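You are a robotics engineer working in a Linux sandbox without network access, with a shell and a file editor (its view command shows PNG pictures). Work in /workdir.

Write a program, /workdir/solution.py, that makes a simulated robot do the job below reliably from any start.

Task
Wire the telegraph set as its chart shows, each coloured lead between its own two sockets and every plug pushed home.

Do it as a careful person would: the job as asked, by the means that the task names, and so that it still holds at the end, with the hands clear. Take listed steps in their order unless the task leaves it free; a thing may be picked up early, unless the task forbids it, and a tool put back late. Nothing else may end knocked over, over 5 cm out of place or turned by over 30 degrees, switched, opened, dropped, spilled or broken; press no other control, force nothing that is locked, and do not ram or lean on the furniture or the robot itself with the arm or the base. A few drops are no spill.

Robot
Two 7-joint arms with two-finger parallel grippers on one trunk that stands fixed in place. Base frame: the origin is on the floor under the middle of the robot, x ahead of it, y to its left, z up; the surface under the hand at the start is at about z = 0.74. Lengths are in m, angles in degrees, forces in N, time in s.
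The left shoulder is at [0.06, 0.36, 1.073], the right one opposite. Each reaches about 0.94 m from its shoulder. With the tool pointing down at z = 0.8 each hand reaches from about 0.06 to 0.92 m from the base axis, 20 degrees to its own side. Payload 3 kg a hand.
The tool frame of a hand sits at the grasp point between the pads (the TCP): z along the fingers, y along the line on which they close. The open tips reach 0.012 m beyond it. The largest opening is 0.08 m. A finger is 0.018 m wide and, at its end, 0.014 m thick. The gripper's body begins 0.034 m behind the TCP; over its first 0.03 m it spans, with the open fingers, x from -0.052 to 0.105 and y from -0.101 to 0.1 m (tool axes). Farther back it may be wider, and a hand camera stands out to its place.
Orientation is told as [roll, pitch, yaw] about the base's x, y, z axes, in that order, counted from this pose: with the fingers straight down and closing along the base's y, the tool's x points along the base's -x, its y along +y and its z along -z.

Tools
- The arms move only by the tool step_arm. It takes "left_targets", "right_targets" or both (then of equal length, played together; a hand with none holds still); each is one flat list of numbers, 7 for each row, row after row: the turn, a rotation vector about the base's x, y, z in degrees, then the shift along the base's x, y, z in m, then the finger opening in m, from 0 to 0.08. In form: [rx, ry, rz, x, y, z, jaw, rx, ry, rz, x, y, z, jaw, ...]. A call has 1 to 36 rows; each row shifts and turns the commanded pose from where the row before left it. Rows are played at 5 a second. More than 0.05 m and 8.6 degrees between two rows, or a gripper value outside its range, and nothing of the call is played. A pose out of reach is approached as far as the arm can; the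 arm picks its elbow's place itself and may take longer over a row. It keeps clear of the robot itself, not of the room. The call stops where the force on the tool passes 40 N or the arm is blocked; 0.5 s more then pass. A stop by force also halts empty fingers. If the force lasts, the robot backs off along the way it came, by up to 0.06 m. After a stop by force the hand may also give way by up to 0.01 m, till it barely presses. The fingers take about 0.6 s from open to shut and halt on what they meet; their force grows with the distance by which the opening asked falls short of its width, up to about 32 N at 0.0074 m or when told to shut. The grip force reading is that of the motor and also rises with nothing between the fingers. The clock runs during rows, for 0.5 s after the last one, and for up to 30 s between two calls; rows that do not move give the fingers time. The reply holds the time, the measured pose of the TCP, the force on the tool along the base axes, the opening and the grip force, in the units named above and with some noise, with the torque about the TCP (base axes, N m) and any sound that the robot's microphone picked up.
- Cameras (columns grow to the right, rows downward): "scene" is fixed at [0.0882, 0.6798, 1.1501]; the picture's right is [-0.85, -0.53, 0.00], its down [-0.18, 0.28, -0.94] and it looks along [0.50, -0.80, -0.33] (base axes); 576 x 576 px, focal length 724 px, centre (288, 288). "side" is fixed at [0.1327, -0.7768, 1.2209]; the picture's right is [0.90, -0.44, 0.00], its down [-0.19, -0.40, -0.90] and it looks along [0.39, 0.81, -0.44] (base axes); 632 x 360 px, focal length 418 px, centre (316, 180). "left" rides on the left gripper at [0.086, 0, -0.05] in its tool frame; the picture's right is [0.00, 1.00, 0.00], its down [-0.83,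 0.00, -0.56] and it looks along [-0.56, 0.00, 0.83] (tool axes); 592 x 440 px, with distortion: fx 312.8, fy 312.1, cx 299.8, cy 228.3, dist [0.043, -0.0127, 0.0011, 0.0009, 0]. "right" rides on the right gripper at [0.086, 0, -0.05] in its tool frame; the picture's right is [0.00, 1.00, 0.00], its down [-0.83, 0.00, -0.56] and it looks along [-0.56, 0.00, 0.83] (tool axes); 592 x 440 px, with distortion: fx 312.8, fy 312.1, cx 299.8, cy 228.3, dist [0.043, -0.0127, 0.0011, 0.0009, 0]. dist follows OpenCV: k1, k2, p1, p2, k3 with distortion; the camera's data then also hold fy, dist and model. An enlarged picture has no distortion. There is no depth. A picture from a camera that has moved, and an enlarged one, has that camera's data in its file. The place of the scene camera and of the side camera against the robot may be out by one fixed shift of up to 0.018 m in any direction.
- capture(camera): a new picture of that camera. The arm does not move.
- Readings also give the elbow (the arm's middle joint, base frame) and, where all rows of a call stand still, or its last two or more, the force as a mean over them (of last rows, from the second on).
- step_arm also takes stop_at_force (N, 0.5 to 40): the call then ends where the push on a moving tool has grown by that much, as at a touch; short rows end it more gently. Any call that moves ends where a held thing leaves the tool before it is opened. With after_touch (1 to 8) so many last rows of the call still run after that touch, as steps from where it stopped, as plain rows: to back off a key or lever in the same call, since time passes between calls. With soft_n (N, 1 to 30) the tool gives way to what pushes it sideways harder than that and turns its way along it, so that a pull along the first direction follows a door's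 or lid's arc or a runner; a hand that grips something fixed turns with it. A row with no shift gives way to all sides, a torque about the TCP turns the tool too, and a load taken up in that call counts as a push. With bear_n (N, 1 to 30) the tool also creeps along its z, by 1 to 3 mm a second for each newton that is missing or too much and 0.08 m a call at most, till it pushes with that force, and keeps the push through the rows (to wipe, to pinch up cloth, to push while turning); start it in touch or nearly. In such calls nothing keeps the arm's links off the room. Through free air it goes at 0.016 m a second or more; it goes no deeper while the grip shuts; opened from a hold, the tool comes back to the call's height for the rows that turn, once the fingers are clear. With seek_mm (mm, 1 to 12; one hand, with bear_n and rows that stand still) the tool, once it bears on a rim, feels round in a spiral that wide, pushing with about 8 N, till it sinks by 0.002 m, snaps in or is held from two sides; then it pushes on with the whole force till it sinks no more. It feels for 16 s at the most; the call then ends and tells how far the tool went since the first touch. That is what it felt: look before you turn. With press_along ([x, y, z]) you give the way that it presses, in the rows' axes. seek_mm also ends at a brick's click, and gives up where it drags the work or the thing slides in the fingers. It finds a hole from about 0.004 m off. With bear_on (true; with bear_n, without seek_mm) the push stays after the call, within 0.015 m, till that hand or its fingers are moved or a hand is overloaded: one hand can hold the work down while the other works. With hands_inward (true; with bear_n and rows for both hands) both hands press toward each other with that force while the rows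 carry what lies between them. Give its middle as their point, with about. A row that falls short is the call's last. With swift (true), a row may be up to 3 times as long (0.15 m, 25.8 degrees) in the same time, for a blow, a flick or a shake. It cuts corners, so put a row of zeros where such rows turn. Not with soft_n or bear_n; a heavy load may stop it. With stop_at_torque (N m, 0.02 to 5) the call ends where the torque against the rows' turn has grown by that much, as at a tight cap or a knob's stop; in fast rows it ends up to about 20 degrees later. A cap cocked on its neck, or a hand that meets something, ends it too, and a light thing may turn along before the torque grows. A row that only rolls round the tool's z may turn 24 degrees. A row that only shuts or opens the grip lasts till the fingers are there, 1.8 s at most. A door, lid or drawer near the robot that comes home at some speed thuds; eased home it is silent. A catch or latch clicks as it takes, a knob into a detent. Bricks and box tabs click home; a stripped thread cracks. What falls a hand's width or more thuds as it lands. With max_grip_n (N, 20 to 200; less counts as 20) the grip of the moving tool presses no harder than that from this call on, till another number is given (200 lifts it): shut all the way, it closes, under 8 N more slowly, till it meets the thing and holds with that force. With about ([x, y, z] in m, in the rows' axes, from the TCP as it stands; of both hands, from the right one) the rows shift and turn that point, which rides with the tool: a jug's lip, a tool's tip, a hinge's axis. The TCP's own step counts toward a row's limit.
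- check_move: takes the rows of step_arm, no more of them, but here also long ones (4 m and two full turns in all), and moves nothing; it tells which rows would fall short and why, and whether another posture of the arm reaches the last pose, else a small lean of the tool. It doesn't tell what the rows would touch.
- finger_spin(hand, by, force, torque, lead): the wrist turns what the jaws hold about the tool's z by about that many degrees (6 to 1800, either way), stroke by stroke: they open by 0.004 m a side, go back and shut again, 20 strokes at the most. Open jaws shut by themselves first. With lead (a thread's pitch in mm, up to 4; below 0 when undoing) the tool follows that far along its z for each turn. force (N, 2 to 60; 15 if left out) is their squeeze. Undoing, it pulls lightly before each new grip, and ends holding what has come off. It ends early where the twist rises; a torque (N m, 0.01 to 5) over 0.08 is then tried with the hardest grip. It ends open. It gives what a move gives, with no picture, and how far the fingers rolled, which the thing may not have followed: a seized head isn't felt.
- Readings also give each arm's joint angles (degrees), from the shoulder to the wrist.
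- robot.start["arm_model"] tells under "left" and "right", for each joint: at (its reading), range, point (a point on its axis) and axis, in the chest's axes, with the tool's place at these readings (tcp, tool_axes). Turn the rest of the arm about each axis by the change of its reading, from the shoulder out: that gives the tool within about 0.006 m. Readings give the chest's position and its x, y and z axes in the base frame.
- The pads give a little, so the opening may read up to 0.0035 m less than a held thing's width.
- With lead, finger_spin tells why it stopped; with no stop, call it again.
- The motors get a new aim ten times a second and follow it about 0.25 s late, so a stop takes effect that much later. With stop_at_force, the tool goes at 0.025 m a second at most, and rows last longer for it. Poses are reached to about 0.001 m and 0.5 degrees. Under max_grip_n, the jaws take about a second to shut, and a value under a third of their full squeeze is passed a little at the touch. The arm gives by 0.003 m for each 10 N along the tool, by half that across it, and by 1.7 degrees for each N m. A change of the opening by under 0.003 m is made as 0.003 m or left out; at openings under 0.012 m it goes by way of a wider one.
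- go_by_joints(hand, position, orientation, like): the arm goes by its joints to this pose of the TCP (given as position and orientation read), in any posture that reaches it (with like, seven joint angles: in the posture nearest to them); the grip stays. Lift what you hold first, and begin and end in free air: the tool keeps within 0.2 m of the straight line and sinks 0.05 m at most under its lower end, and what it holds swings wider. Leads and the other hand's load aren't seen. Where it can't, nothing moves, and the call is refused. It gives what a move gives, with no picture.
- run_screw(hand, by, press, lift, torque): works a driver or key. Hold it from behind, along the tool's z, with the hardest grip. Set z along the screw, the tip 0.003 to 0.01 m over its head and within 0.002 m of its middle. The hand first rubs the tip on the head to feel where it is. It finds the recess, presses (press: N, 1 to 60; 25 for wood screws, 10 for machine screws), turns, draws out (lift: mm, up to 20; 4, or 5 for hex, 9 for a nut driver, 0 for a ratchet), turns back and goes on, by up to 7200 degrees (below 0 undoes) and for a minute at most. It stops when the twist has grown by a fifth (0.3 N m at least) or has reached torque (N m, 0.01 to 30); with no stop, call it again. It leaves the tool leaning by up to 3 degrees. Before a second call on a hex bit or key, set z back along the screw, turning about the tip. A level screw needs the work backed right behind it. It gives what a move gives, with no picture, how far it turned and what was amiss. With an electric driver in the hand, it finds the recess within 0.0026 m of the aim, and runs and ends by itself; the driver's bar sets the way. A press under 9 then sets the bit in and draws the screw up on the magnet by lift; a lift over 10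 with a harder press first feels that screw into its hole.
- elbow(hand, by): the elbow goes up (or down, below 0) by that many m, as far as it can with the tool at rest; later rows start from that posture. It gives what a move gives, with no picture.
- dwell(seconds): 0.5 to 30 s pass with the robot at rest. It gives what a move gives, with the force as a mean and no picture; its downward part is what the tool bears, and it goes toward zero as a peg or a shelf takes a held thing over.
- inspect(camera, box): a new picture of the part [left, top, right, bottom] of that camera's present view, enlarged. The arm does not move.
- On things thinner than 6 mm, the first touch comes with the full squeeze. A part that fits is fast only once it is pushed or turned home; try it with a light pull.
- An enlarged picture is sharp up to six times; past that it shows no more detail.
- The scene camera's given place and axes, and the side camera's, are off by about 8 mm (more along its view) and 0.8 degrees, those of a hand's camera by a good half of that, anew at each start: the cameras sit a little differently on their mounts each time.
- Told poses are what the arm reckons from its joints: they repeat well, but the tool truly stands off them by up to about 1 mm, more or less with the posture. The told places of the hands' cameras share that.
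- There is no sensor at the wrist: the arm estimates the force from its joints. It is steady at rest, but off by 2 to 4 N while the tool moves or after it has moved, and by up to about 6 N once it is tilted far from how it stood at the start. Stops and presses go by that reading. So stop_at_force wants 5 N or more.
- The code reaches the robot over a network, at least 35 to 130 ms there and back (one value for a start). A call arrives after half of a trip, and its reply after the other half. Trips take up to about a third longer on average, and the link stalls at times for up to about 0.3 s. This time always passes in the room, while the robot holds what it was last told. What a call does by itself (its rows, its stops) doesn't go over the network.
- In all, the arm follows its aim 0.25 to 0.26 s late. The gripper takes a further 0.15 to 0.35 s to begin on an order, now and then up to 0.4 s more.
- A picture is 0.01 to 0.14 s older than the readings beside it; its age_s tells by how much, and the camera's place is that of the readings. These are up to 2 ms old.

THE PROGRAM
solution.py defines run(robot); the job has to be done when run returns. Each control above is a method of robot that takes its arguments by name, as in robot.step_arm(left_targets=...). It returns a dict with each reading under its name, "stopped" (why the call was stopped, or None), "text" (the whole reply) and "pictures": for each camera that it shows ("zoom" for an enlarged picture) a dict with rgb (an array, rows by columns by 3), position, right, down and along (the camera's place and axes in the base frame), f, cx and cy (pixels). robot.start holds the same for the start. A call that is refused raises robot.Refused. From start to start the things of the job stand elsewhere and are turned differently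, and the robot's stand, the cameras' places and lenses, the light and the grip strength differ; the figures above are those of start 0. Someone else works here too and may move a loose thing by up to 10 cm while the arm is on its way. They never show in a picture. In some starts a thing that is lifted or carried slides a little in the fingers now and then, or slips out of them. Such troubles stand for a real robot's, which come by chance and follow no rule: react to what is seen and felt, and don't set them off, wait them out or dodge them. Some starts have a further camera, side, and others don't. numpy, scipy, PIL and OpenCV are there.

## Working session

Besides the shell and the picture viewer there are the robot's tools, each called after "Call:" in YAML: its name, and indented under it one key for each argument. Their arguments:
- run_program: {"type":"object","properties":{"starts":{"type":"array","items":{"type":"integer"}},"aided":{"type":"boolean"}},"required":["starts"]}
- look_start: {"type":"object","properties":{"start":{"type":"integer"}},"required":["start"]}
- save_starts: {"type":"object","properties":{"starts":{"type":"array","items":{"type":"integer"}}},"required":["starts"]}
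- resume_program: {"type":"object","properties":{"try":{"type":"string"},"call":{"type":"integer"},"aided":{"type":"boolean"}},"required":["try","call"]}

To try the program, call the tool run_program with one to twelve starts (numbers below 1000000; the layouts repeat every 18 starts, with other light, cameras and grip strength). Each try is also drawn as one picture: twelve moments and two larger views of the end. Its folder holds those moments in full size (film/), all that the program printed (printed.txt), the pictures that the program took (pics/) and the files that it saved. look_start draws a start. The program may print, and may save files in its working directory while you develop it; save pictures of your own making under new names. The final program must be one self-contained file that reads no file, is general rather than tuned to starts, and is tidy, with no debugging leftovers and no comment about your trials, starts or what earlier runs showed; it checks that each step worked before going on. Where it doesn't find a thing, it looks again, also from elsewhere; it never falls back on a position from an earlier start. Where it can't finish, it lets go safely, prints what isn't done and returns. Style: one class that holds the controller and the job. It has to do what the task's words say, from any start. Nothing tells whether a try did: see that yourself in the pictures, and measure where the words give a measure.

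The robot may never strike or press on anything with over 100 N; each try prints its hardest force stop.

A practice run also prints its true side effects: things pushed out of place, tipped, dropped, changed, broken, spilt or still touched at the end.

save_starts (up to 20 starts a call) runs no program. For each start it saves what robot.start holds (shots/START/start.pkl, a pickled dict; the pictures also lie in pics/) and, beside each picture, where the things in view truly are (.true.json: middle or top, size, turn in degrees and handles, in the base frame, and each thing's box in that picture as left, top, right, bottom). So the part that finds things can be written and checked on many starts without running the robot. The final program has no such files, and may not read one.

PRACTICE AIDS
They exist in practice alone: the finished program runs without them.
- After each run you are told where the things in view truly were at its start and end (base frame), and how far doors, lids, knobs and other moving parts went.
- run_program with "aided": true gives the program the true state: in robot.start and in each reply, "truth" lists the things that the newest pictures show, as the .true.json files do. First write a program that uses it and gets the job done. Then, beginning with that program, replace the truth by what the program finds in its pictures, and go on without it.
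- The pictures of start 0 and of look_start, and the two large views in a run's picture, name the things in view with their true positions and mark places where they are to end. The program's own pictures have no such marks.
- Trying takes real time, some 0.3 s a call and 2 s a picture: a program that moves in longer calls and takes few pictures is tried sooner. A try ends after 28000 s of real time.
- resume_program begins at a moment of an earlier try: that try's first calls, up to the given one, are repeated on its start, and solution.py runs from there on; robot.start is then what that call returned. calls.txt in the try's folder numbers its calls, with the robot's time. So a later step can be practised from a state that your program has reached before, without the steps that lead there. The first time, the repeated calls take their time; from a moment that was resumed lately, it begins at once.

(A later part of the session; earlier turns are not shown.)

```bash
cd /workdir && cat src/b_table.py && sed -n 1,330p src/c_class.py
```

```text
# ---------------------------------------------------------------------------------- the leads

def cells_of(table, points):
    """Rows and columns of points in a map of the table."""
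    index = ((np.atleast_2d(points) - table.corner)[:, :2] / CELL).round().astype(int)
    return tuple(np.clip(index, 0, np.array(table.labels.shape) - 1).T)


def place_of(table, cells):
    """Points for rows and columns of a map of the table."""
    return table.corner + CELL * np.asarray(cells, float) @ np.eye(3)[:2]


def distance_to(mask):
    return cv2.distanceTransform((~mask).astype(np.uint8), cv2.DIST_L2, 5) * CELL


def find_edge(view, corner):
    """How far ahead the wooden table begins beside the greyer floor, searched from corner on; or None."""
    strip = rectify(view, view.rgb, corner + [0, view.centre[1] - 0.25, 0], [0, CELL, 0], [CELL, 0, 0], (500, 260))
    first = np.argmax(np.mean(strip.max(-1) > 0, axis=1) > 0.9) + 3
    greyness = median_filter(np.median(chroma_of(strip[first:]) @ [-1, 1], axis=1), 31, mode="mirror")
    steps = np.flatnonzero(greyness[:-10] - greyness[10:] > 0.08)
    return corner[0] + CELL * (first + steps[-1]) if len(steps) else None


def fit_plug(table, colour, near):
    """The plug of this colour that best matches the map within 0.01 of a point."""
    ahead, aside = np.meshgrid(np.arange(-28, 19) * CELL, np.arange(-12, 13) * CELL)
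    radius = np.interp(ahead, [-0.0235, -0.0225, -0.0135, -0.0125], [0.002, 0.00275, 0.004, BARREL_RADIUS])
    inside = np.minimum(radius - np.abs(aside), BARREL / 2 - ahead)
    shape = np.clip(inside / 0.0015 + 0.5, 0, 1).astype(np.float32)
    score = np.clip(table.scores[..., colour], COLOUR_FLOOR[colour] - 0.2, 0.75).astype(np.float32)

    def matches(row, col, yaw, margin):
        cos, sin, _ = heading(yaw)
        turn = np.array([[sin, cos], [cos, -sin]])
        warp = np.column_stack([turn, [col, row] - turn @ [28 + margin, 12 + margin]])
        patch = cv2.warpAffine(score, warp, (47 + 2 * margin, 25 + 2 * margin),
                               flags=cv2.INTER_LINEAR | cv2.WARP_INVERSE_MAP, borderMode=cv2.BORDER_REPLICATE)
        return cv2.matchTemplate(patch, shape, cv2.TM_CCOEFF_NORMED)

    cell = (near - table.corner)[:2] / CELL
    yaw = max(range(0, 360, 12), key=lambda yaw: matches(*cell, yaw, 10).max())
    offset = np.array(cv2.minMaxLoc(matches(*cell, yaw, 10))[3]) - 10.0
    start = np.append(spread(np.append(cell, 0), yaw, offset[None])[0, :2], yaw)
    best = minimize(lambda x: -matches(*x, 0).item(), start, method="Nelder-Mead",
                    options={"initial_simplex": start + np.vstack([np.zeros(3), np.diag([1, 1, 5])]), "xatol": 0.05})
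    return Plug(place_of(table, best.x[:2]), wrap(best.x[2]), -best.fun)


def find_plugs(table, colour):
    """Loose plugs of a colour, the best matches first.  Each has a cable on it, or the set right behind it."""
    own = (table.labels == colour) & ~table.on_plugged
    filled = cv2.GaussianBlur(own.astype(np.float32), (0, 0), 5)
    tops = (filled > 0.5) & (filled >= cv2.dilate(filled, np.ones((21, 21), np.uint8)))
    pieces = pieces_of(table.labels >= 0, 5)
    thin = own & (filled < 0.45)
    barrel = grid(np.arange(-0.01, 0.011, 0.002), np.arange(-0.004, 0.005, 0.002))
    behind = grid(np.arange(-0.055, -0.02, 0.005), [-0.01, 0.0, 0.01])
    plugs = []
    for cell in cv2.connectedComponentsWithStats(tops.astype(np.uint8))[3][1:, ::-1]:
        plug = fit_plug(table, colour, place_of(table, cell))
        strength = np.median(table.scores[..., colour][cells_of(table, spread(plug.place, plug.yaw, barrel))])
        cable = place_of(table, np.argwhere(thin & (pieces == pieces[cells_of(table, plug.place)])))
        has_cable = (np.linalg.norm(cable - plug.place, axis=1) > 0.05).sum() > 15
        at_set = plug.match > 0.8 and table.on_set[cells_of(table, spread(plug.place, plug.yaw, behind))].any()
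        is_new = all(np.linalg.norm(plug.place - other.place) > 0.011 for other in plugs)
        if plug.match > 0.68 and strength > 0.52 and is_new and (has_cable or at_set):
            plugs.append(plug)
    plugs.sort(key=lambda plug: -plug.match)
    return [plug for plug in plugs if np.linalg.norm(plug.place - plugs[0].place) < LEAD + 0.02]


def trace_cable(table, colour, start, end=None):
    """Points every 0.005 along a cable from start to end, or else to the farthest place where it shows."""
    labels = table.labels[::2, ::2]
    own = np.clip(table.scores[::2, ::2, colour], 0, 1)
    cost = np.select([labels == colour, labels >= 0, ~table.open[::2, ::2]], [2.0 - own, 4.0, 6.0], 25.0)
    nodes = np.arange(cost.size).reshape(cost.shape)
    pairs = ((nodes[:, :-1], nodes[:, 1:], 1.0), (nodes[:-1], nodes[1:], 1.0),
             (nodes[:-1, :-1], nodes[1:, 1:], 1.414), (nodes[:-1, 1:], nodes[1:, :-1], 1.414))
    first, second = (np.concatenate([pair[k].ravel() for pair in pairs]) for k in (0, 1))
    weights = np.concatenate([(cost.flat[a] + cost.flat[b]).ravel() * length / 2 for a, b, length in pairs])

    def node(point):
        return nodes[tuple(index[0] // 2 for index in cells_of(table, point))]

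    graph = coo_matrix((weights, (first, second)), shape=(cost.size, cost.size))
    effort, before = dijkstra(graph, directed=False, indices=node(start), return_predecessors=True)
    if end is None:
        pieces = pieces_of(labels >= 0, 5).ravel()
        path = [np.argmax(effort * (labels.ravel() == colour) * (pieces == pieces[node(start)]))]
    else:
        path = [node(end)]
    while before[path[-1]] >= 0:
        path.append(before[path[-1]])
    points = place_of(table, 2 * np.column_stack(np.unravel_index(path[::-1], cost.shape)))
    points[2:-2] = (points[:-4] + points[1:-3] + points[2:-2] + points[3:-1] + points[4:])[:len(points[2:-2])] / 5
    length = np.append(0, np.cumsum(np.linalg.norm(np.diff(points, axis=0), axis=1)))
    stations = np.arange(0, (min(length[-1], LEAD) if end is None else length[-1]) + 0.002, 0.005)
    return np.column_stack([np.interp(stations, length, axis) for axis in points.T])


def fit_held_plug(view, table_chroma, colour):
    """Front of the barrel and upward pitch of a plug between the fingers, from a view in the hand's frame."""
    image = cv2.GaussianBlur(np.sqrt(view.rgb.astype(np.float32)), (0, 0), 1.5)
    slopes = np.stack([cv2.Sobel(image, cv2.CV_32F, *order, ksize=3) / 8 for order in ((1, 0), (0, 1))], -1)
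    own = cv2.blur((colour_labels(colour_scores(view.rgb, table_chroma)) == colour).astype(np.float32), (5, 5))

    def rim(centres, pitch, radius, angles):
        """Pixels on circles round the plug's axis, and the outward directions there."""
        angles = np.radians(angles)
        outward = np.outer(np.cos(angles), pitched(pitch + 90)) + np.outer(np.sin(angles), [0, 1, 0])
        pixels = project(view, centres[..., None, :] + radius * outward)
        normals = pixels - project(view, centres)[..., None, :]
        cols, rows = np.moveaxis(np.clip(pixels.round(), 0, np.array(own.shape[::-1]) - 1).astype(int), -1, 0)
        return (rows, cols), normals / np.linalg.norm(normals, axis=-1, keepdims=True)

    def edge(*circle):
        cells, normals = rim(*circle)
        contrast = np.linalg.norm(np.einsum("...cd,...d->...c", slopes[cells], normals), axis=-1)
        return (contrast / (contrast + 0.15)).mean(-1)

    def rear_match(rear, pitch):
        angles = np.linspace(-150, 150, 61)
        return edge(rear, pitch, 0.0069, angles) + 0.3 * own[rim(rear, pitch, 0.0056, angles)[0]].mean(-1)

    def pitch_match(rear, pitch):
        """How well the sleeve's end matches, and the barrel's front as far as it shows past its rear."""
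        front, angles = rear + BARREL * pitched(pitch), np.linspace(-50, 50, 31)
        front_row, rear_row = (project(view, end + 0.0069 * pitched(pitch + 90))[1] for end in (front, rear))
        shown = np.clip((front_row - rear_row - 5) / 5, 0, 1)
        sleeve = edge(rear - SLEEVE * pitched(pitch), pitch, 0.0026, angles)
        return 0.6 * sleeve + 0.5 * shown * (edge(front, pitch, 0.0069, angles) - 0.5)

    def misfit(x):
        return -rear_match(x[:3] / 1000, x[3]) - pitch_match(x[:3] / 1000, x[3])

    rears = grid(np.arange(-20, 4.1, 0.8), np.arange(-2.8, 3, 0.4), np.arange(-16, 4.1, 0.4)) / 1000
    rear = rears[np.argmax(np.concatenate([rear_match(part, -TILT) for part in np.array_split(rears, 12)]))]
    fits = []
    for pitch in range(-36, 8, 4):
        start = np.append(rear * 1000, pitch)
        simplex = start + np.vstack([np.zeros(4), np.diag([0.6, 0.2, 0.3, 1.5])])
        fits.append(minimize(misfit, start, method="Nelder-Mead",
                             options={"initial_simplex": simplex, "xatol": 0.02, "fatol": 0.002}).x)
    best = min(fits, key=misfit)
    rear, pitch = best[:3] / 1000, best[3]
    return rear + BARREL * pitched(pitch), pitch, rear_match(rear, pitch)


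class Wiring:
    """The controller and the job.  A step that does not work out raises RuntimeError."""

    def __init__(self, robot):
        self.robot = robot
        self.readings = robot.start
        self.opening = dict.fromkeys(SIDE, OPENING)
        self.pictures = robot.start["pictures"]
        self.shoulder, self.camera, self.mount, self.table_chroma = {}, {}, {}, {}
        for hand in SIDE:
            picture, turn = self.pictures[hand], self.turn(hand).as_matrix()
            self.camera[hand] = (picture["position"] - self.pose(hand).place) @ turn, camera_axes(picture) @ turn
            self.shoulder[hand] = np.add(robot.start["chest position"], robot.start["arm_model"][hand]["point"][0])
            self.mount[hand] = np.zeros(6)
        self.table_z = 0.74
        self.edge = None                # how far ahead the table begins
        self.table = None               # the latest map of the table
        self.set_pose = None
        self.wanted = None              # the colour that each socket is to get
        self.plugged = set()            # sockets that have their plug
        self.holding = {}               # hand: colour of the lead in it
        self.picked_at = {}             # hand: where it took that lead, or can safely put it back
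        self.uppermost = None           # colour of a lead that has just been laid on top of all others
        self.failed_grips = []
        self.catches = Counter()        # colour: how often the lead has caught on something
        self.rearranged = Counter()     # colour: how often the lead has been moved about
        self.tight = set()              # sockets whose plug does not come out again

    # ------------------------------------------------------------------------------ moving

    def turn(self, hand):
        return Rotation.from_euler("xyz", self.readings[hand + "_orientation"], degrees=True)

    def pose(self, hand):
        _, pitch, yaw = self.readings[hand + "_orientation"]
        return Pose(np.array(self.readings[hand + "_position"]), wrist_yaw(hand, yaw), -pitch)

    def height(self, hand):
        return self.pose(hand).place[2] - self.table_z

    def rest(self, hand):
        return Pose(np.array([0.42, 0.40 * SIDE[hand], self.table_z + 0.26]), 0.0, 0.0)

    def out_of_the_way(self, hand):
        return shifted(self.rest(hand), [-0.06, 0.2 * SIDE[hand], 0.02])

    def at_height(self, pose, height):
        return shifted(pose, UP * (self.table_z + height - pose.place[2]))

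    def at_set(self, ahead, left, up):
        return set_points(self.set_pose, [ahead, left, up])

    @property
    def set_yaw(self):
        return self.set_pose[3]

    @property
    def inward(self):
        """The way in which a plug goes into the set."""
        return heading(self.set_yaw)

    def rows(self, paths, step, angle):
        """Rows that take the hands through their poses together."""
        rows = {hand: [] for hand in paths}
        poses = {hand: self.pose(hand) for hand in paths}
        turns = {hand: self.turn(hand) for hand in paths}
        for goals in zip(*paths.values()):
            changes = {hand: [b - a for a, b in zip(poses[hand], goal)] for hand, goal in zip(paths, goals)}
            count = int(max(max(np.linalg.norm(way) / step, np.hypot(yaw, tilt) / angle)
                            for way, yaw, tilt in changes.values())) + 1
            for hand, _ in product(paths, range(count)):
                poses[hand] = Pose(*(now + change / count for now, change in zip(poses[hand], changes[hand])))
                twist = (turn_of(poses[hand]) * turns[hand].inv()).as_rotvec(degrees=True)
                turns[hand] = turn_of(poses[hand])
                rows[hand].append([*twist, *(changes[hand][0] / count), self.opening[hand]])
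        return rows

    @staticmethod
    def targets(rows, first=0):
        return {hand + "_targets": np.ravel(part[first:first + 36]).tolist() for hand, part in rows.items()}

    def move(self, paths, step=0.04, guard=None):
        """Takes the hands through their poses.  With guard, a push of that size ends the move: then False."""
        rows = self.rows(paths, step, 7.5)
        options = {"stop_at_force": guard} if guard else {}
        for first in range(0, len(next(iter(rows.values()))), 36):
            self.readings = self.robot.step_arm(**self.targets(rows, first), **options)
            stopped = self.readings["stopped"]
            if stopped and "left the tool" in stopped:
                raise RuntimeError("the lead has slipped out of the fingers")
            if stopped and guard:
                return False
            if stopped:
                raise RuntimeError("the arm was stopped on its way")
        for hand, path in paths.items():
            pose = self.pose(hand)
            if np.linalg.norm(pose.place - path[-1].place) > 0.012 or abs(pose.yaw - path[-1].yaw) > 5:
                raise RuntimeError(f"the {hand} arm fell short")
        return True

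    def nudge(self, hand, shift=(0.0, 0.0, 0.0), **options):
        """Shifts the commanded pose, so that a hand that bears on something pushes harder."""
        rows = [[0.0, 0.0, 0.0, *part, self.opening[hand]] for part in (shift, np.zeros(3))]
        self.readings = self.robot.step_arm(**self.targets({hand: rows}), **options)

    def set_fingers(self, hand, opening):
        self.opening[hand] = opening
        self.nudge(hand)

    def grips_within(self, hand, widths):
        return widths[0] < self.readings[hand + "_opening"] < widths[1]

    def can_move(self, paths):
        return "fall short" not in self.robot.check_move(**self.targets(self.rows(paths, 1.0, 45.0)))["text"]

    def within_reach(self, hand, pose):
        """A quick and rough test of the arm's length and its wrist's range."""
        arm = (pose.place - 0.04 * heading(pose.yaw) - self.shoulder[hand])[:2]
        return 0.3 < np.linalg.norm(arm) < 0.785 and -200 < SIDE[hand] * (pose.yaw - yaw_of(arm)) < 150

    def rise(self, hands):
        """Draws the hands up along their fingers, out of whatever they are next to."""
        paths = {}
        for hand in hands:
            pose, missing = self.pose(hand), max(0.0, SAFE_HEIGHT - self.height(hand))
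            first = shifted(pose, turn_of(pose).apply(UP) * min(missing, 0.05))
            paths[hand] = [first, shifted(first, UP * max(0.0, missing - 0.05))]
        self.move(paths)

    def touch_down(self, hand, pose, lift=0.001, least=0.0):
        """Lowers the hand at pose till it touches, and eases off by lift, with the tips at least so high.

        Tells whether the touch came at the table or on a cable that lies flat.
        """
        self.move({hand: [self.at_height(pose, 0.06)]})
        if self.move({hand: [self.at_height(pose, TIP_DROP + 0.007)]}, step=0.004, guard=8):
            self.move({hand: [self.at_height(pose, TIP_DROP - 0.007)]}, step=0.001, guard=6)
        touch = self.height(hand) - TIP_DROP
        self.move({hand: [self.at_height(pose, TIP_DROP + max(touch + lift, least))]})
        return touch < 0.0065

    def park(self):
        """Brings the arms to rest, and back into the posture from which they reach best."""
        self.move({hand: [self.rest(hand)] for hand in SIDE})
        for hand in SIDE:
            if np.abs(self.readings[hand + "_joint angles"] - REST_POSTURE).max() > 35:
                self.readings = self.robot.go_by_joints(hand=hand, position=self.rest(hand).place.tolist(),
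                                                        orientation=[0.0, 0.0, 0.0], like=REST_POSTURE.tolist())

    # ------------------------------------------------------------------------------ looking

    def aimed(self, hand, target, distance, yaw, elevation):
        """The pose in which the hand's camera looks at target, so steeply and from so far."""
        centre, axes = self.camera[hand]
        pose = Pose(target, yaw, np.degrees(np.arcsin(-axes[2, 2])) - elevation)
        return shifted(pose, -turn_of(pose).apply(centre + distance * axes[2]))

    def look_down_on(self, targets, distance, yaw, elevation):
        """Points the hands' cameras at their targets, less steeply if the arms do not reach so far."""
        for flatter in (0, 8, 16, 24):
            paths = {hand: [self.aimed(hand, target, distance, yaw, elevation - flatter)]
                     for hand, target in targets.items()}
            if self.can_move(paths):
                break
        self.move(paths)

    def look(self, hand, box=None):
        """A view from the hand's camera, or an enlarged one of a box in its picture."""
        if box is None:
            picture = self.robot.capture(camera=hand)["pictures"][hand]
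        else:
            picture = self.robot.inspect(camera=hand, box=box)["pictures"]["zoom"]
        lens = np.array([[picture["f"], 0, picture["cx"] - 0.5],
                         [0, picture.get("fy", picture["f"]), picture["cy"] - 0.5], [0, 0, 1]])
        rgb = np.ascontiguousarray(picture["rgb"], np.uint8)
        if "dist" in picture:
            distortion = np.array(picture["dist"])
            maps = cv2.initUndistortRectifyMap(lens, distortion, None, lens, rgb.shape[1::-1], cv2.CV_32F)
            rgb = cv2.remap(rgb, *maps, cv2.INTER_LINEAR, borderMode=cv2.BORDER_REPLICATE)
        axes = camera_axes(picture)
        view = SimpleNamespace(hand=hand, rgb=rgb, lens=lens, told_centre=np.array(picture["position"]),
                               told_axes=axes, hand_turn=axes.T @ self.camera[hand][1])
        return remounted(view, self.mount[hand])

    def look_closely(self, hand, target, half_width):
        """An enlarged view that reaches half_width to either side of target."""
        picture = self.pictures[hand]
        centre, axes = self.camera[hand]
        seen = axes @ (self.turn(hand).inv().apply(target - self.pose(hand).place) - centre - self.mount[hand][:3])
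        size = np.array(picture["rgb"].shape[1::-1])
        half = np.minimum(picture["f"] * half_width / seen[2] * np.array([1.0, 0.75]), size / 2)
        middle = np.clip(picture["f"] * seen[:2] / seen[2] + [picture["cx"], picture["cy"]], half, size - half)
        return self.look(hand, [int(edge) for edge in (*(middle - half), *(middle + half))])

    # ------------------------------------------------------------------------------ the set and its chart

    def free_sockets(self):
        return [socket for socket in range(8) if socket not in self.plugged]

    def sockets_for(self, colour):
        """The sockets that still wait for a plug of this colour."""
        return [socket for socket in self.free_sockets() if self.wanted[socket] == colour]

    def sockets_with(self, colour):
        return [socket for socket in self.plugged if self.wanted[socket] == colour]

    def fit_set(self, views, reach, leeway, calibrate=False):
        """Fits the set's pose to the rings in the views, and with calibrate the cameras' mounts too.

        Gives the pose and, for each view, the sockets whose rings agree with it.
        """
        views = [remounted(view, self.mount[view.hand]) for view in views]
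        rings = [find_rings(view, self.set_pose, self.free_sockets(), reach) for view in views]
        start = np.concatenate([self.set_pose, *self.mount.values(), np.zeros(3 * len(views))])
        mount_leeway = np.repeat([0.02, 0.03], 3) * (1.0 if calibrate else 1e-4)
        scale = np.concatenate([leeway, mount_leeway, mount_leeway, np.full(3 * len(views), 0.0004)])

        def misses(x):
            values = start + x * scale
            mounts, places = dict(zip(SIDE, values[5:17].reshape(2, 6))), socket_places(values[:5])
            return [project(remounted(view, mounts[view.hand]), places[list(seen)] + jitter)
                    - np.reshape(list(seen.values()), (-1, 2))
                    for view, seen, jitter in zip(views, rings, values[17:].reshape(-1, 3))]

        def residuals(x):
            errors = np.concatenate(misses(x)).ravel() / 0.25
            return np.append(errors / (1 + errors ** 2 / 9) ** 0.25, x)

        x = least_squares(residuals, np.zeros(len(start))).x
        if calibrate:
            self.mount = dict(zip(SIDE, (start + x * scale)[5:17].reshape(2, 6)))
        agreeing = [[socket for socket, miss in zip(seen, errors) if np.linalg.norm(miss) < 1.5]
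                    for seen, errors in zip(rings, misses(x))]
        return (start + x * scale)[:5], agreeing

    def search_for_set(self):
        """The set's rough pose, wherever it stands."""
        socket_z = self.table_z + SOCKET_HEIGHT
        for hand, y, distance in (("left", 0, 0.48), ("right", -0.15, 0.48), ("left", 0.2, 0.48), ("right", 0, 0.55)):
            pose = self.aimed(hand, np.array([0.67, y, socket_z]), distance, 0.0, 42.0)
            self.move({hand: [pose], OTHER[hand]: [self.rest(OTHER[hand])]})
            match, set_pose = search_set(self.look(hand), socket_z)
            if match > 0.55:
                return set_pose
        raise RuntimeError("the telegraph set is not to be seen")

    def view_set(self, distance=0.32, yaw=0.0, elevation=45.0):
        """Both hands look at their half of the set's front."""
        self.move({hand: [self.aimed(hand, self.at_set(0, 0.16 * side, 0), distance, self.set_yaw + yaw, elevation)]
                   for hand, side in SIDE.items()})
        return [self.look(hand) for hand in SIDE]

    def calibrate(self):
        """Finds the cameras' mounts, the set's pose and the table's height, colour and edge from views all round."""
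        self.mount = {hand: np.zeros(6) for hand in SIDE}
        self.set_pose = self.search_for_set()
        views = self.view_set()
        for view in views:
            patch = rectify(view, view.rgb, self.at_set(-0.14, 0.16 * SIDE[view.hand] - 0.12, -SOCKET_HEIGHT),
                            0.002 * heading(self.set_yaw + 90), 0.002 * self.inward, (120, 60))
            self.table_chroma[view.hand] = np.median(chroma_of(patch).reshape(-1, 2), axis=0)
        for stance in ((0.25, 35.0, 42.0), (0.24, 0.0, 65.0), (0.25, -35.0, 42.0), (0.23, 0.0, 32.0)):
            views += self.view_set(*stance)
        for reach in (0.024, 0.024, 0.006):
            self.set_pose, rings = self.fit_set(views, reach, [0.03, 0.03, 0.01, 3.0, 0.5], calibrate=True)
        if min(sum(map(len, rings[0::2])), sum(map(len, rings[1::2]))) < 12:
            raise RuntimeError("too few sockets show to calibrate the cameras")
        self.table_z = socket_places(self.set_pose)[:, 2].min() - SOCKET_HEIGHT
        self.edge = self.measure_edge()

    def measure_edge(self):
        """Looks down at the table's front edge; if it does not show, only a strip before the set is trusted."""
        x = self.set_pose[0]
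        targets = {hand: np.array([x - 0.14, 0.2 * side, self.table_z]) for hand, side in SIDE.items()}
        self.look_down_on(targets, 0.4, 0.0, 82.0)
        found = [find_edge(self.look(hand), np.array([x - 0.42, 0.0, self.table_z])) for hand in SIDE]
        return min((edge for edge in found if edge), default=x - 0.25)

    def check_set(self):
        """Measures the set's pose anew, searching for it if need be, and notes sockets that do have their plug."""
        for reach, leeway in ((0.008, [0.005, 0.005, 0.002, 1.0, 0.3]), (0.022, [0.015, 0.015, 0.001, 1.5, 0.1])):
            set_pose, rings = self.fit_set(self.view_set(), reach, leeway)
            hidden = set(self.free_sockets()).difference(*rings)
            if len(hidden) < 0.4 * len(self.free_sockets()):
                self.set_pose = set_pose
                break
            found = self.search_for_set()
            if np.linalg.norm(found[:3] - self.set_pose[:3]) > 0.012 or abs(found[3] - self.set_yaw) > 2.5:
                self.set_pose = found
        if hidden:
            self.plugged |= hidden.intersection(self.plug_gaps())

    def find_chart(self):
        """Reads the chart behind the set, from other places too if the first view does not do."""
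        near = "left" if self.set_pose[1] > 0 else "right"
        far = OTHER[near]
        stances = ((near, 0.0, 0.5, 0.27), (far, 0.1, 0.45, 0.25), (near, 0.15, 0.45, 0.27),
                   (far, 0.3, 0.5, 0.3), (near, 0.35, 0.5, 0.3), (near, 0.0, 0.4, 0.4))
        for hand, aside, distance, half_width in stances:
            target = self.at_set(0.26, aside * SIDE[hand], 0.15)
            pose = self.aimed(hand, target, distance, -8.0 * SIDE[hand], 24.0)
            paths = {hand: [pose], OTHER[hand]: [self.rest(OTHER[hand])]}
            if self.can_move(paths):
                self.move(paths)
                self.wanted = read_chart(self.look_closely(hand, target, half_width), self.table_chroma[hand])
                if self.wanted:
                    return
        raise RuntimeError("the chart cannot be read")

    # ------------------------------------------------------------------------------ the table

    def masks(self, view, whole):
        """Where a view shows the set and the plugs in it, if it holds the whole set, and where no finger hides it."""
        tool = view.told_centre - view.hand_turn @ self.camera[view.hand][0]
        tips, roots = self.opening[view.hand] / 2 + np.array([0.016, 0.034])
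        fingers = np.vstack([grid([-0.011, 0.011], [-tips, tips], [-0.014]),
                             grid([-0.014, 0.014], [-roots, roots], [0.03])])
        hidden = silhouette(view, tool + fingers @ view.hand_turn.T)
        on_set, on_plugged = np.zeros_like(hidden), np.zeros_like(hidden)
        if whole:
            on_set = silhouette(view, set_points(self.set_pose, SET_CORNERS))
            for socket in self.plugged:
                on_plugged |= silhouette(view, set_points(self.set_pose, PLUG_CORNERS + [0, SOCKET_Y[socket], 0]))
        return on_set, on_plugged, 1 - hidden

    def map_table(self, views, corner, size, whole=False):
        """A map of the level plane through corner, each cell taken from the nearest camera that sees it."""
        shape = tuple(int(length / CELL) for length in size)
```

```bash
cd /workdir && sed -n 330,700p src/c_class.py
```

```text
        shape = tuple(int(length / CELL) for length in size)
        layers, nearest = np.zeros(shape + (8,), np.float32), np.full(shape, np.inf)
        for view in views:
            images = (*np.moveaxis(colour_scores(view.rgb, self.table_chroma[view.hand]), -1, 0),
                      view.rgb.max(-1) / np.median(view.rgb.max(-1)), *self.masks(view, whole))
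            seen = np.dstack([rectify(view, image.astype(np.float32), corner, [0, CELL, 0], [CELL, 0, 0], shape[::-1])
                              for image in images])
            aside = np.abs(corner[1] + CELL * np.arange(shape[1]) - view.centre[1])
            distance = np.where(seen[..., 7] > 0.99, aside, np.inf)
            layers[distance < nearest] = seen[distance < nearest]
            nearest = np.minimum(distance, nearest)
        is_open = np.isfinite(nearest) & (layers[..., 5] < 0.5)
        scores = layers[..., :4] * is_open[..., None]
        padded = np.where(np.isfinite(nearest)[..., None], np.maximum(layers[..., :4], 0), np.float32(1))
        ridges = cv2.morphologyEx(padded, cv2.MORPH_TOPHAT, disc(11)) * is_open[..., None]
        labels = colour_labels(scores + THIN_BOOST * ridges)
        bulky = np.any([opened(colour_labels(scores) == colour, 9) for colour in range(len(COLOURS))], axis=0)
        return SimpleNamespace(corner=corner, open=is_open, scores=scores, labels=labels, bulky=bulky,
                               light=layers[..., 4], on_set=layers[..., 5] > 0.5, on_plugged=layers[..., 6] > 0.5)

    def survey(self, shift=(0.0, 0.0, 0.0)):
        """Maps the table from above and gives the unfinished leads that show."""
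        middle = np.array([self.set_pose[0] - 0.09, self.set_pose[1] / 2, self.table_z]) + shift
        self.opening = dict.fromkeys(SIDE, 0.002)
        self.look_down_on({hand: middle + [0, 0.21 * side, 0] for hand, side in SIDE.items()}, 0.39, 0.0, 74.0)
        corner = np.array([self.set_pose[0] - 0.38, -0.62, self.table_z + BARREL_RADIUS])
        self.table = self.map_table([self.look(hand) for hand in SIDE], corner, (0.56, 1.24), whole=True)
        self.opening = dict.fromkeys(SIDE, OPENING)
        self.park()
        plugs = [find_plugs(self.table, colour)[:len(self.sockets_for(colour))] for colour in range(len(COLOURS))]
        self.map_obstacles(sum(plugs, []))
        return [self.describe_lead(colour, found) for colour, found in enumerate(plugs)
                if found or len(self.sockets_for(colour)) == 1]

    def map_obstacles(self, plugs):
        """Adds to the map the room that is left by the set, by its wired loops and by other things."""
        table = self.table
        pieces = pieces_of(table.labels >= 0, 7)
        on_leads = np.isin(pieces, [*(pieces[cells_of(table, plug.place)][0] for plug in plugs),
                                    *np.unique(pieces[table.on_plugged])]) & (pieces > 0)
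        odd = ((table.scores.max(-1) > 0.32) | (table.light < 0.25)) & table.open & ~on_leads
        odd[:max(0, int((self.edge + 0.008 - table.corner[0]) / CELL))] = False

        places = place_of(table, np.moveaxis(np.indices(odd.shape), 0, -1)) - self.set_pose[:3]
        ahead, left = places @ self.inward, places @ heading(self.set_yaw + 90)
        table.set_room = distance_to((ahead > 0) & (np.abs(left) < BOARD_HALF_WIDTH))
        boxes = (ahead > 0) & (np.abs(left) < BOXES_HALF_WIDTH)
        table.room = distance_to(boxes | opened(odd, 9) & (table.set_room > 0.02))
        in_line = [np.abs(left - SOCKET_Y[socket]) < BARREL_RADIUS for socket in self.plugged]
        table.plug_room = distance_to((ahead > -BARREL - SLEEVE) & np.any([*in_line, ahead > 0.1], axis=0))

        loops = np.zeros(odd.shape, np.uint8)
        for colour in range(len(COLOURS)):
            if not self.sockets_for(colour):
                near = np.hypot(ahead, left - SOCKET_Y[self.sockets_with(colour)].mean()) < LEAD / 2 + 0.03
                cells = np.argwhere(opened(table.labels == colour, 3) & on_leads & near)
                ends = np.column_stack(cells_of(table, socket_places(self.set_pose)[self.sockets_with(colour)]))
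                cv2.fillConvexPoly(loops, cv2.convexHull(np.vstack([cells, ends])[:, ::-1].astype(np.int32)), 1)
        table.loop_room = distance_to(loops > 0)

    def describe_lead(self, colour, plugs):
        """A lead's course and its loose ends: each with its plug, if that shows, and the best grip on that."""
        table = self.table
        sockets = self.sockets_for(colour)
        plugs = sorted(plugs, key=lambda plug: -plug.place[1])
        anchors = [self.at_set(-BARREL - SLEEVE, SOCKET_Y[socket], 0) for socket in self.sockets_with(colour)]
        path = trace_cable(table, colour, *anchors, *(plug.place for plug in plugs))
        plugs += [None] * (len(sockets) - len(plugs))
        ends = [SimpleNamespace(plug=plug, path=course) for plug, course in zip(plugs[::-1], (path[::-1], path))]
        ends.sort(key=lambda end: -end.path[0, 1])
        margin = 0.012 if self.catches[colour] else 0.002
        for end, hand in zip(ends, SIDE):
            hands = self.hands_for(sockets[0]) if anchors else [hand]
            end.grip = end.plug and self.best_grip(self.plug_grips(colour, end.plug, hands))
            end.in_loop = table.loop_room[cells_of(table, end.path[0])][0] < 0.012
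            end.cramped = not end.grip and table.set_room[cells_of(table, end.path[0])][0] < 0.112
            end.under_set = np.flatnonzero(table.set_room[cells_of(table, end.path)] < margin)
        crossing = set(table.labels[cells_of(table, np.vstack([path, (path[1:] + path[:-1]) / 2]))]) - {-1, colour}
        return SimpleNamespace(colour=colour, ends=ends, half_wired=bool(anchors),
                               covered=[other for other in crossing if len(self.sockets_for(other)) == 2],
                               trapped=not anchors and len(ends[0].under_set) > 1)

    # ------------------------------------------------------------------------------ planning grips

    def hands_for(self, socket):
        """The hands that reach a socket, the nearer one first."""
        pose = Pose(self.at_set(-0.018, SOCKET_Y[socket], 0), self.set_yaw, TILT)
        hands = sorted(SIDE, key=lambda hand: -SIDE[hand] * pose.place[1])
        return [hand for hand in hands if self.within_reach(hand, pose)] or hands[:1]

    def room_at(self, pose):
        """The room to spare round a hand that comes down on the table at pose."""
        table, turn = self.table, turn_of(pose)
        body, camera = (cells_of(table, pose.place + turn.apply(part)) for part in (BODY, CAMERA))
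        fingers = cells_of(table, spread(pose.place, pose.yaw, FINGERS))
        rooms = table.room[body], table.plug_room[camera], table.plug_room[fingers], table.set_room[fingers]
        return min(*map(np.min, rooms), pose.place[0] - self.edge) - 0.005

    def clutter(self, table, colour, pose):
        """0 where the fingers come down on bare table, over 1 beside a loose cable, infinite where they cannot."""
        cells = cells_of(table, spread(pose.place, pose.yaw, FINGERS))
        labels = table.labels[cells]
        foreign = (labels >= 0) & (labels != colour)
        aside = np.abs(FINGERS[:, 1])
        wired = any(self.sockets_with(other) for other in set(labels[foreign & (aside < 0.022)]))
        if wired or table.bulky[cells][foreign].any() or (foreign & (aside < 0.005)).sum() > 3:
            return np.inf
        return foreign.any() + foreign.mean()

    def failures_at(self, place):
        return sum(np.linalg.norm((place - failed)[:2]) < 0.012 for failed in self.failed_grips)

    def grips(self, colour, place, yaws, hands, tilts):
        """Possible grips at a place; yaws gives each yaw its cost."""
        failures = self.failures_at(place)
        for hand, (yaw, cost), tilt in product(hands, yaws, tilts):
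            pose = Pose(place, wrist_yaw(hand, yaw), tilt)
            if failures < 2 and self.within_reach(hand, pose) and self.room_at(pose) > 0:
                cost += self.clutter(self.table, colour, pose) + failures
                if np.isfinite(cost):
                    yield Grip(cost + (TILT - tilt) / 100 - 0.2 * SIDE[hand] * place[1], hand, pose)

    def plug_grips(self, colour, plug, hands, tilts=(TILT,), cost=0.0):
        """Grips along a plug or a little aslant, which the closing fingers set right."""
        yaws = [(plug.yaw + slant, cost + abs(slant) / 60) for slant in (0, -9, 9, -18, 18)]
        return self.grips(colour, plug.place - GRIP_BEHIND * heading(plug.yaw), yaws, hands, tilts)

    def cable_grips(self, colour, path, hands):
        """Grips on bare stretches of a cable that face the start of its path, the cheaper the nearer to that."""
        for index in range(8, len(path) // 2, 2):
            along = yaw_of(path[index - 2] - path[index + 2])
            yaws = [(along + slant, index / 20 + abs(slant) / 100) for slant in (0, -20, 20, -40, 40)]
            if self.table.labels[cells_of(self.table, path[index])][0] == colour:
                yield from (grip for grip in self.grips(colour, path[index], yaws, hands, (TILT, 0.0))
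                            if self.clutter(self.table, colour, grip.pose) == 0)

    def best_grip(self, grips):
        """The cheapest of these grips that the arm really gets to."""
        for grip in sorted(grips, key=lambda grip: grip.cost)[:12]:
            if self.can_move({grip.hand: [self.at_height(grip.pose, height) for height in (SAFE_HEIGHT, TIP_DROP)]}):
                return grip
        return None

    def clearance(self, colour):
        """Map of the distance to the leads of the other colours."""
        return distance_to((self.table.labels >= 0) & (self.table.labels != colour))

    def spot_cost(self, hand, place, yaw, clearance):
        """How likely it is that this hand cannot grip a plug that is laid down at about this place."""
        pose = Pose(place, wrist_yaw(hand, yaw), TILT)
        room = self.room_at(pose)
        if room < 0 or not self.within_reach(hand, pose):
            return np.inf
        gaps = clearance[cells_of(self.table, spread(place, yaw, FINGERS))]
        margins = np.array([room, place[0] - self.edge - 0.03, gaps.min()])
        return np.exp(-margins / 0.012).sum() + 5 * np.mean(gaps == 0)

    def best_course(self, hand, options):
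        """Of (cost, poses) pairs, the cheapest poses that the hand can follow."""
        for cost, poses in sorted(options, key=lambda option: option[0])[:25]:
            if np.isfinite(cost) and self.can_move({hand: poses}):
                return poses
        raise RuntimeError("there is no place to lay the lead down")

    # ------------------------------------------------------------------------------ handling leads

    def close_on(self, hand, colour, pose, widths, least=0.0):
        """Comes down at pose and grips, with the tips at least so high; the fingers have to stop within widths."""
        if self.touch_down(hand, pose, 0.0005 if least else 0.001, least):
            self.set_fingers(hand, 0.0)
            if self.grips_within(hand, widths):
                self.holding[hand], self.picked_at[hand] = colour, pose
                return
        self.failed_grips.append(pose.place)
        self.release(hand)
        raise RuntimeError(f"the grip on the {COLOURS[colour]} lead failed")

    def pick_plug(self, colour, grip):
        """Looks at the plug once more from just above it, and takes it."""
        hand, planned = grip.hand, grip.pose
        self.move({hand: [self.at_height(planned, SAFE_HEIGHT)]})
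        view = self.look_closely(hand, planned.place, 0.075)
        close = self.map_table([view], planned.place - [0.07, 0.07, 0], (0.14, 0.14))
        plug = fit_plug(close, colour, planned.place + GRIP_BEHIND * heading(planned.yaw))
        slant = wrap(planned.yaw - plug.yaw)
        pose = planned._replace(place=plug.place - GRIP_BEHIND * heading(plug.yaw),
                                yaw=planned.yaw - slant + np.clip(slant, -18, 18))
        clutter = self.clutter(close, colour, pose)
        if plug.match < 0.6 or abs(slant) > 30 or not np.isfinite(clutter):
            self.failed_grips.append(planned.place)
            raise RuntimeError(f"the {COLOURS[colour]} plug does not lie as it seemed to")
        self.close_on(hand, colour, pose, PLUG_WIDTHS, CABLE_TOP if clutter else 0.0)

    def pick(self, colour, grip, widths):
        self.move({grip.hand: [self.at_height(grip.pose, SAFE_HEIGHT)]})
        self.close_on(grip.hand, colour, grip.pose, widths)

    def carrying(self):
        """The hands that hold a lead off the table."""
        return [hand for hand in self.holding if self.height(hand) > 0.028]

    def release(self, hand):
        self.set_fingers(hand, OPENING)
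        self.holding.pop(hand, None)
        self.rise([hand])

    def lay_down(self, hand, pose):
        self.touch_down(hand, pose)
        self.release(hand)

    def put_back(self):
        """Lays down what the hands hold where they took it."""
        lifted = self.carrying()
        if lifted:
            self.move({hand: [self.at_height(self.picked_at[hand], height)
                              for height in (np.clip(self.height(hand), 0.06, SAFE_HEIGHT), 0.06)] for hand in lifted},
                      step=0.025)
        for hand in lifted:
            self.touch_down(hand, self.picked_at[hand])
        for hand in list(self.holding):
            self.release(hand)

    def draw(self, paths):
        """Moves a held lead, and puts it back if it catches.  One that has caught before is pulled a little harder."""
        colour = self.holding[next(iter(paths))]
        if not self.move(paths, guard=min(11 + 3 * self.catches[colour], 22)):
            self.catches[colour] += 1
            self.failed_grips += [self.picked_at[hand].place for hand in paths]
            self.put_back()
            raise RuntimeError(f"the {COLOURS[colour]} lead is caught")

    def laying_course(self, start, foot, way, length):
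        """Poses that lift a lead till it hangs over foot, turn it about itself, and lay it out from there."""
        def over(distance, height, yaw):
            place = foot + max(distance, OVERHANG) * heading(yaw)
            return self.at_height(Pose(place, yaw, start.tilt), max(height, 0.04))

        return ([self.at_height(start, max(start.place[2] - self.table_z, 0.15))]
                + [over(0.0, LEAD + 0.04, yaw) for yaw in np.linspace(np.clip(start.yaw, -90, 90), way, 5)]
                + [over(distance, height, way) for distance, height in LAYING_ARC * length])

    def lay_out(self, hand, length=LEAD):
        """Lifts a loose lead, so long behind the hand, clear of the others and lays it on top, its plugs free."""
        colour, side, start = self.holding[hand], SIDE[hand], self.pose(hand)
        clearance = self.clearance(colour)
        options = []
        for ahead, left, slant in product(np.arange(0.04, 0.22, 0.015), np.arange(0.1, 0.4, 0.015), range(-18, 19, 6)):
            foot, way = np.array([self.edge + ahead, side * left, self.table_z]), slant - 90.0 * side
            head = foot + LEAD * heading(way)
            cost = self.spot_cost(hand, foot, way + 180, clearance) + self.spot_cost(OTHER[hand], head, way, clearance)
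            if np.isfinite(cost) and self.within_reach(hand, Pose(head, way, TILT)):
                dragged = self.table.loop_room[cells_of(self.table, foot + 0.05 * heading(way))][0]
                cost += np.exp(-dragged / 0.03) + abs(slant) / 200 + abs(foot[1] + head[1]) / 4
                options.append((cost, self.laying_course(start, foot, way, length)))
        self.move({OTHER[hand]: [self.out_of_the_way(OTHER[hand])]})
        course = self.best_course(hand, options)
        self.draw({hand: course[:2]})
        self.move({hand: course[2:6]}, step=0.02)
        self.move({hand: course[6:7]}, guard=12)
        self.move({hand: course[7:]}, step=0.02)
        self.lay_down(hand, course[-1])
        self.uppermost, self.catches[colour], self.failed_grips = colour, 0, []

    def put_plug_down(self, hand, ahead=0.0):
        """Lays down a half-wired lead's free plug, so far ahead of the hand, where it can be gripped again."""
        colour, start = self.holding[hand], self.pose(hand)
        taker = self.hands_for(self.sockets_for(colour)[0])[0]
        anchor, = self.sockets_with(colour)
        centre = self.at_set(-0.08, SOCKET_Y[anchor], 0)
        self.picked_at[hand] = self.waiting_pose(anchor)
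        clearance = self.clearance(colour)
        options = []
        for radius, way, slant in product((0.22, 0.26, 0.3, 0.33), range(0, 360, 10), range(-60, 61, 30)):
            pose = Pose(centre + (radius - ahead) * heading(way), wrist_yaw(hand, way + slant), TILT)
            cost = (self.spot_cost(hand, pose.place, pose.yaw, clearance)
                    + self.spot_cost(taker, pose.place + ahead * heading(pose.yaw), pose.yaw, clearance))
            cost += np.linalg.norm(pose.place - start.place) + abs(pose.yaw - start.yaw) / 400 + abs(slant) / 100
            options.append((cost, [self.at_height(pose, height) for height in (SAFE_HEIGHT - 0.02, 0.06)]))
        self.move({OTHER[hand]: [self.out_of_the_way(OTHER[hand])]})
        course = self.best_course(hand, options)
        self.draw({hand: [self.at_height(start, max(self.height(hand), 0.1)), *course]})
        self.lay_down(hand, course[-1])

    def tip_set(self, hand):
        """Pushes on the highest part of the set till its front edge has lifted a little off the table."""
        pose = Pose(self.at_set(*DIAL) - 0.04 * self.inward, self.set_yaw, 35.0)
        self.opening[hand] = 0.012
        self.move({hand: [self.at_height(shifted(pose, -0.04 * self.inward), SAFE_HEIGHT), pose]})
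        if self.move({hand: [shifted(pose, 0.04 * self.inward)]}, step=0.002, guard=6):
            raise RuntimeError("the set is not where it seemed to be")
        self.move({hand: [shifted(self.pose(hand), 0.017 * self.inward + 0.007 * UP)]}, step=0.002, guard=30)

    def free_from_set(self, lead):
        """Draws a lead out from under the set, low over the table, while the other hand tips the set off it."""
        colour, grips = lead.colour, []
        for end, hand in zip(lead.ends, SIDE):
            grips += self.cable_grips(colour, end.path[:2 * end.under_set[0]], [hand])
            for turn in (0, 180) if end.plug else ():
                plug = end.plug._replace(yaw=end.plug.yaw + turn)
                grips += self.plug_grips(colour, plug, [hand], (TILT, 0.0), end.under_set[0] / 100 - 1)
        grip = self.best_grip(grips)
        if not grip:
            return self.relay(lead)
        hand, other = grip.hand, OTHER[grip.hand]
        self.pick(colour, grip, (CABLE_WIDTHS[0], PLUG_WIDTHS[1]))
        start = self.at_height(self.pose(hand), 0.035)
        way = max((start.place - self.set_pose[:3]) @ self.inward + 0.125, 0.05)
        try:
            self.tip_set(other)
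            self.move({hand: [start, shifted(start, -way * self.inward)]}, guard=12)
            self.picked_at[hand] = self.pose(hand)
        finally:
            self.move({other: [shifted(self.pose(other), -0.025 * self.inward)]}, step=0.002)
            self.rise([other])
        self.put_back()
        self.catches[colour] = 0

    def rake(self, colour, end):
        """Draws a cable away from the set with the fingertips, next to a plug that the hand has no room at."""
        depth, aside = (self.set_pose[:3] - end.path) @ self.inward, end.path @ heading(self.set_yaw + 90)
        for index in range(8, min(len(end.path), 50)):
            stretch = slice(max(0, index - 10), index + 10)
            nearest = depth[stretch][np.abs(aside[stretch] - aside[index]) < 0.018].min()
            start = Pose(end.path[index] + self.inward * (depth[index] - nearest + 0.013), self.set_yaw, 15.0)
            room = self.table.plug_room[cells_of(self.table, spread(start.place, start.yaw, FINGERS))].min()
            blocked = self.failures_at(start.place) or np.isinf(self.clutter(self.table, colour, start))
            if nearest < 0.043 or room < 0.005 or blocked:
                continue
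            grip = self.best_grip(Grip(-side * start.place[1], hand, start) for hand, side in SIDE.items())
            if grip:
                hand, stroke = grip.hand, np.clip(0.13 - depth[index], 0.04, 0.1)
                self.opening[hand] = 0.0
                self.move({hand: [self.at_height(start, SAFE_HEIGHT)]})
                if self.touch_down(hand, start, 0.0005):
                    self.move({hand: [shifted(self.pose(hand), -stroke * self.inward)]}, guard=15)
                    self.move({hand: [shifted(self.pose(hand), 0.008 * self.inward + 0.03 * UP)]})
                else:
                    self.failed_grips.append(start.place)
                self.rise([hand])
                return True
        return False

    def take_loose(self, lead):
        """Grips a loose lead by a plug, or else by its cable, and gives the grip; or rakes it and gives None."""
        colour = lead.colour
        grip = self.best_grip(grip for end in lead.ends if end.plug
                              for grip in self.plug_grips(colour, end.plug, SIDE, (TILT, 0.0), 1.5 * end.in_loop))
        if grip:
            self.pick_plug(colour, grip)
            return grip
        gaps = distance_to(self.table.bulky & (self.table.labels != colour))
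        ends = sorted(lead.ends, key=lambda end: -gaps[cells_of(self.table, end.path[0] - 0.06 * self.inward)][0])
        if any(self.rake(colour, end) for end in ends if end.cramped):
            return None
        grip = self.best_grip(grip for end in lead.ends for grip in self.cable_grips(colour, end.path, SIDE))
        if grip:
            self.pick(colour, grip, CABLE_WIDTHS)
        elif not any(self.rake(colour, end) for end in ends):
            raise RuntimeError(f"the {COLOURS[colour]} lead cannot be gripped anywhere")
        return grip

    def relay(self, lead):
        """Takes a lead's loose end out from among the other leads and lays it down anew."""
        grip = self.take_loose(lead)
        if not grip:
            return
        ahead = min(LEAD / 2, *(np.linalg.norm(end.path[0] - grip.pose.place) for end in lead.ends))
        if lead.half_wired:
            self.put_plug_down(grip.hand, ahead)
        else:
            self.lay_out(grip.hand, LEAD - ahead)
```

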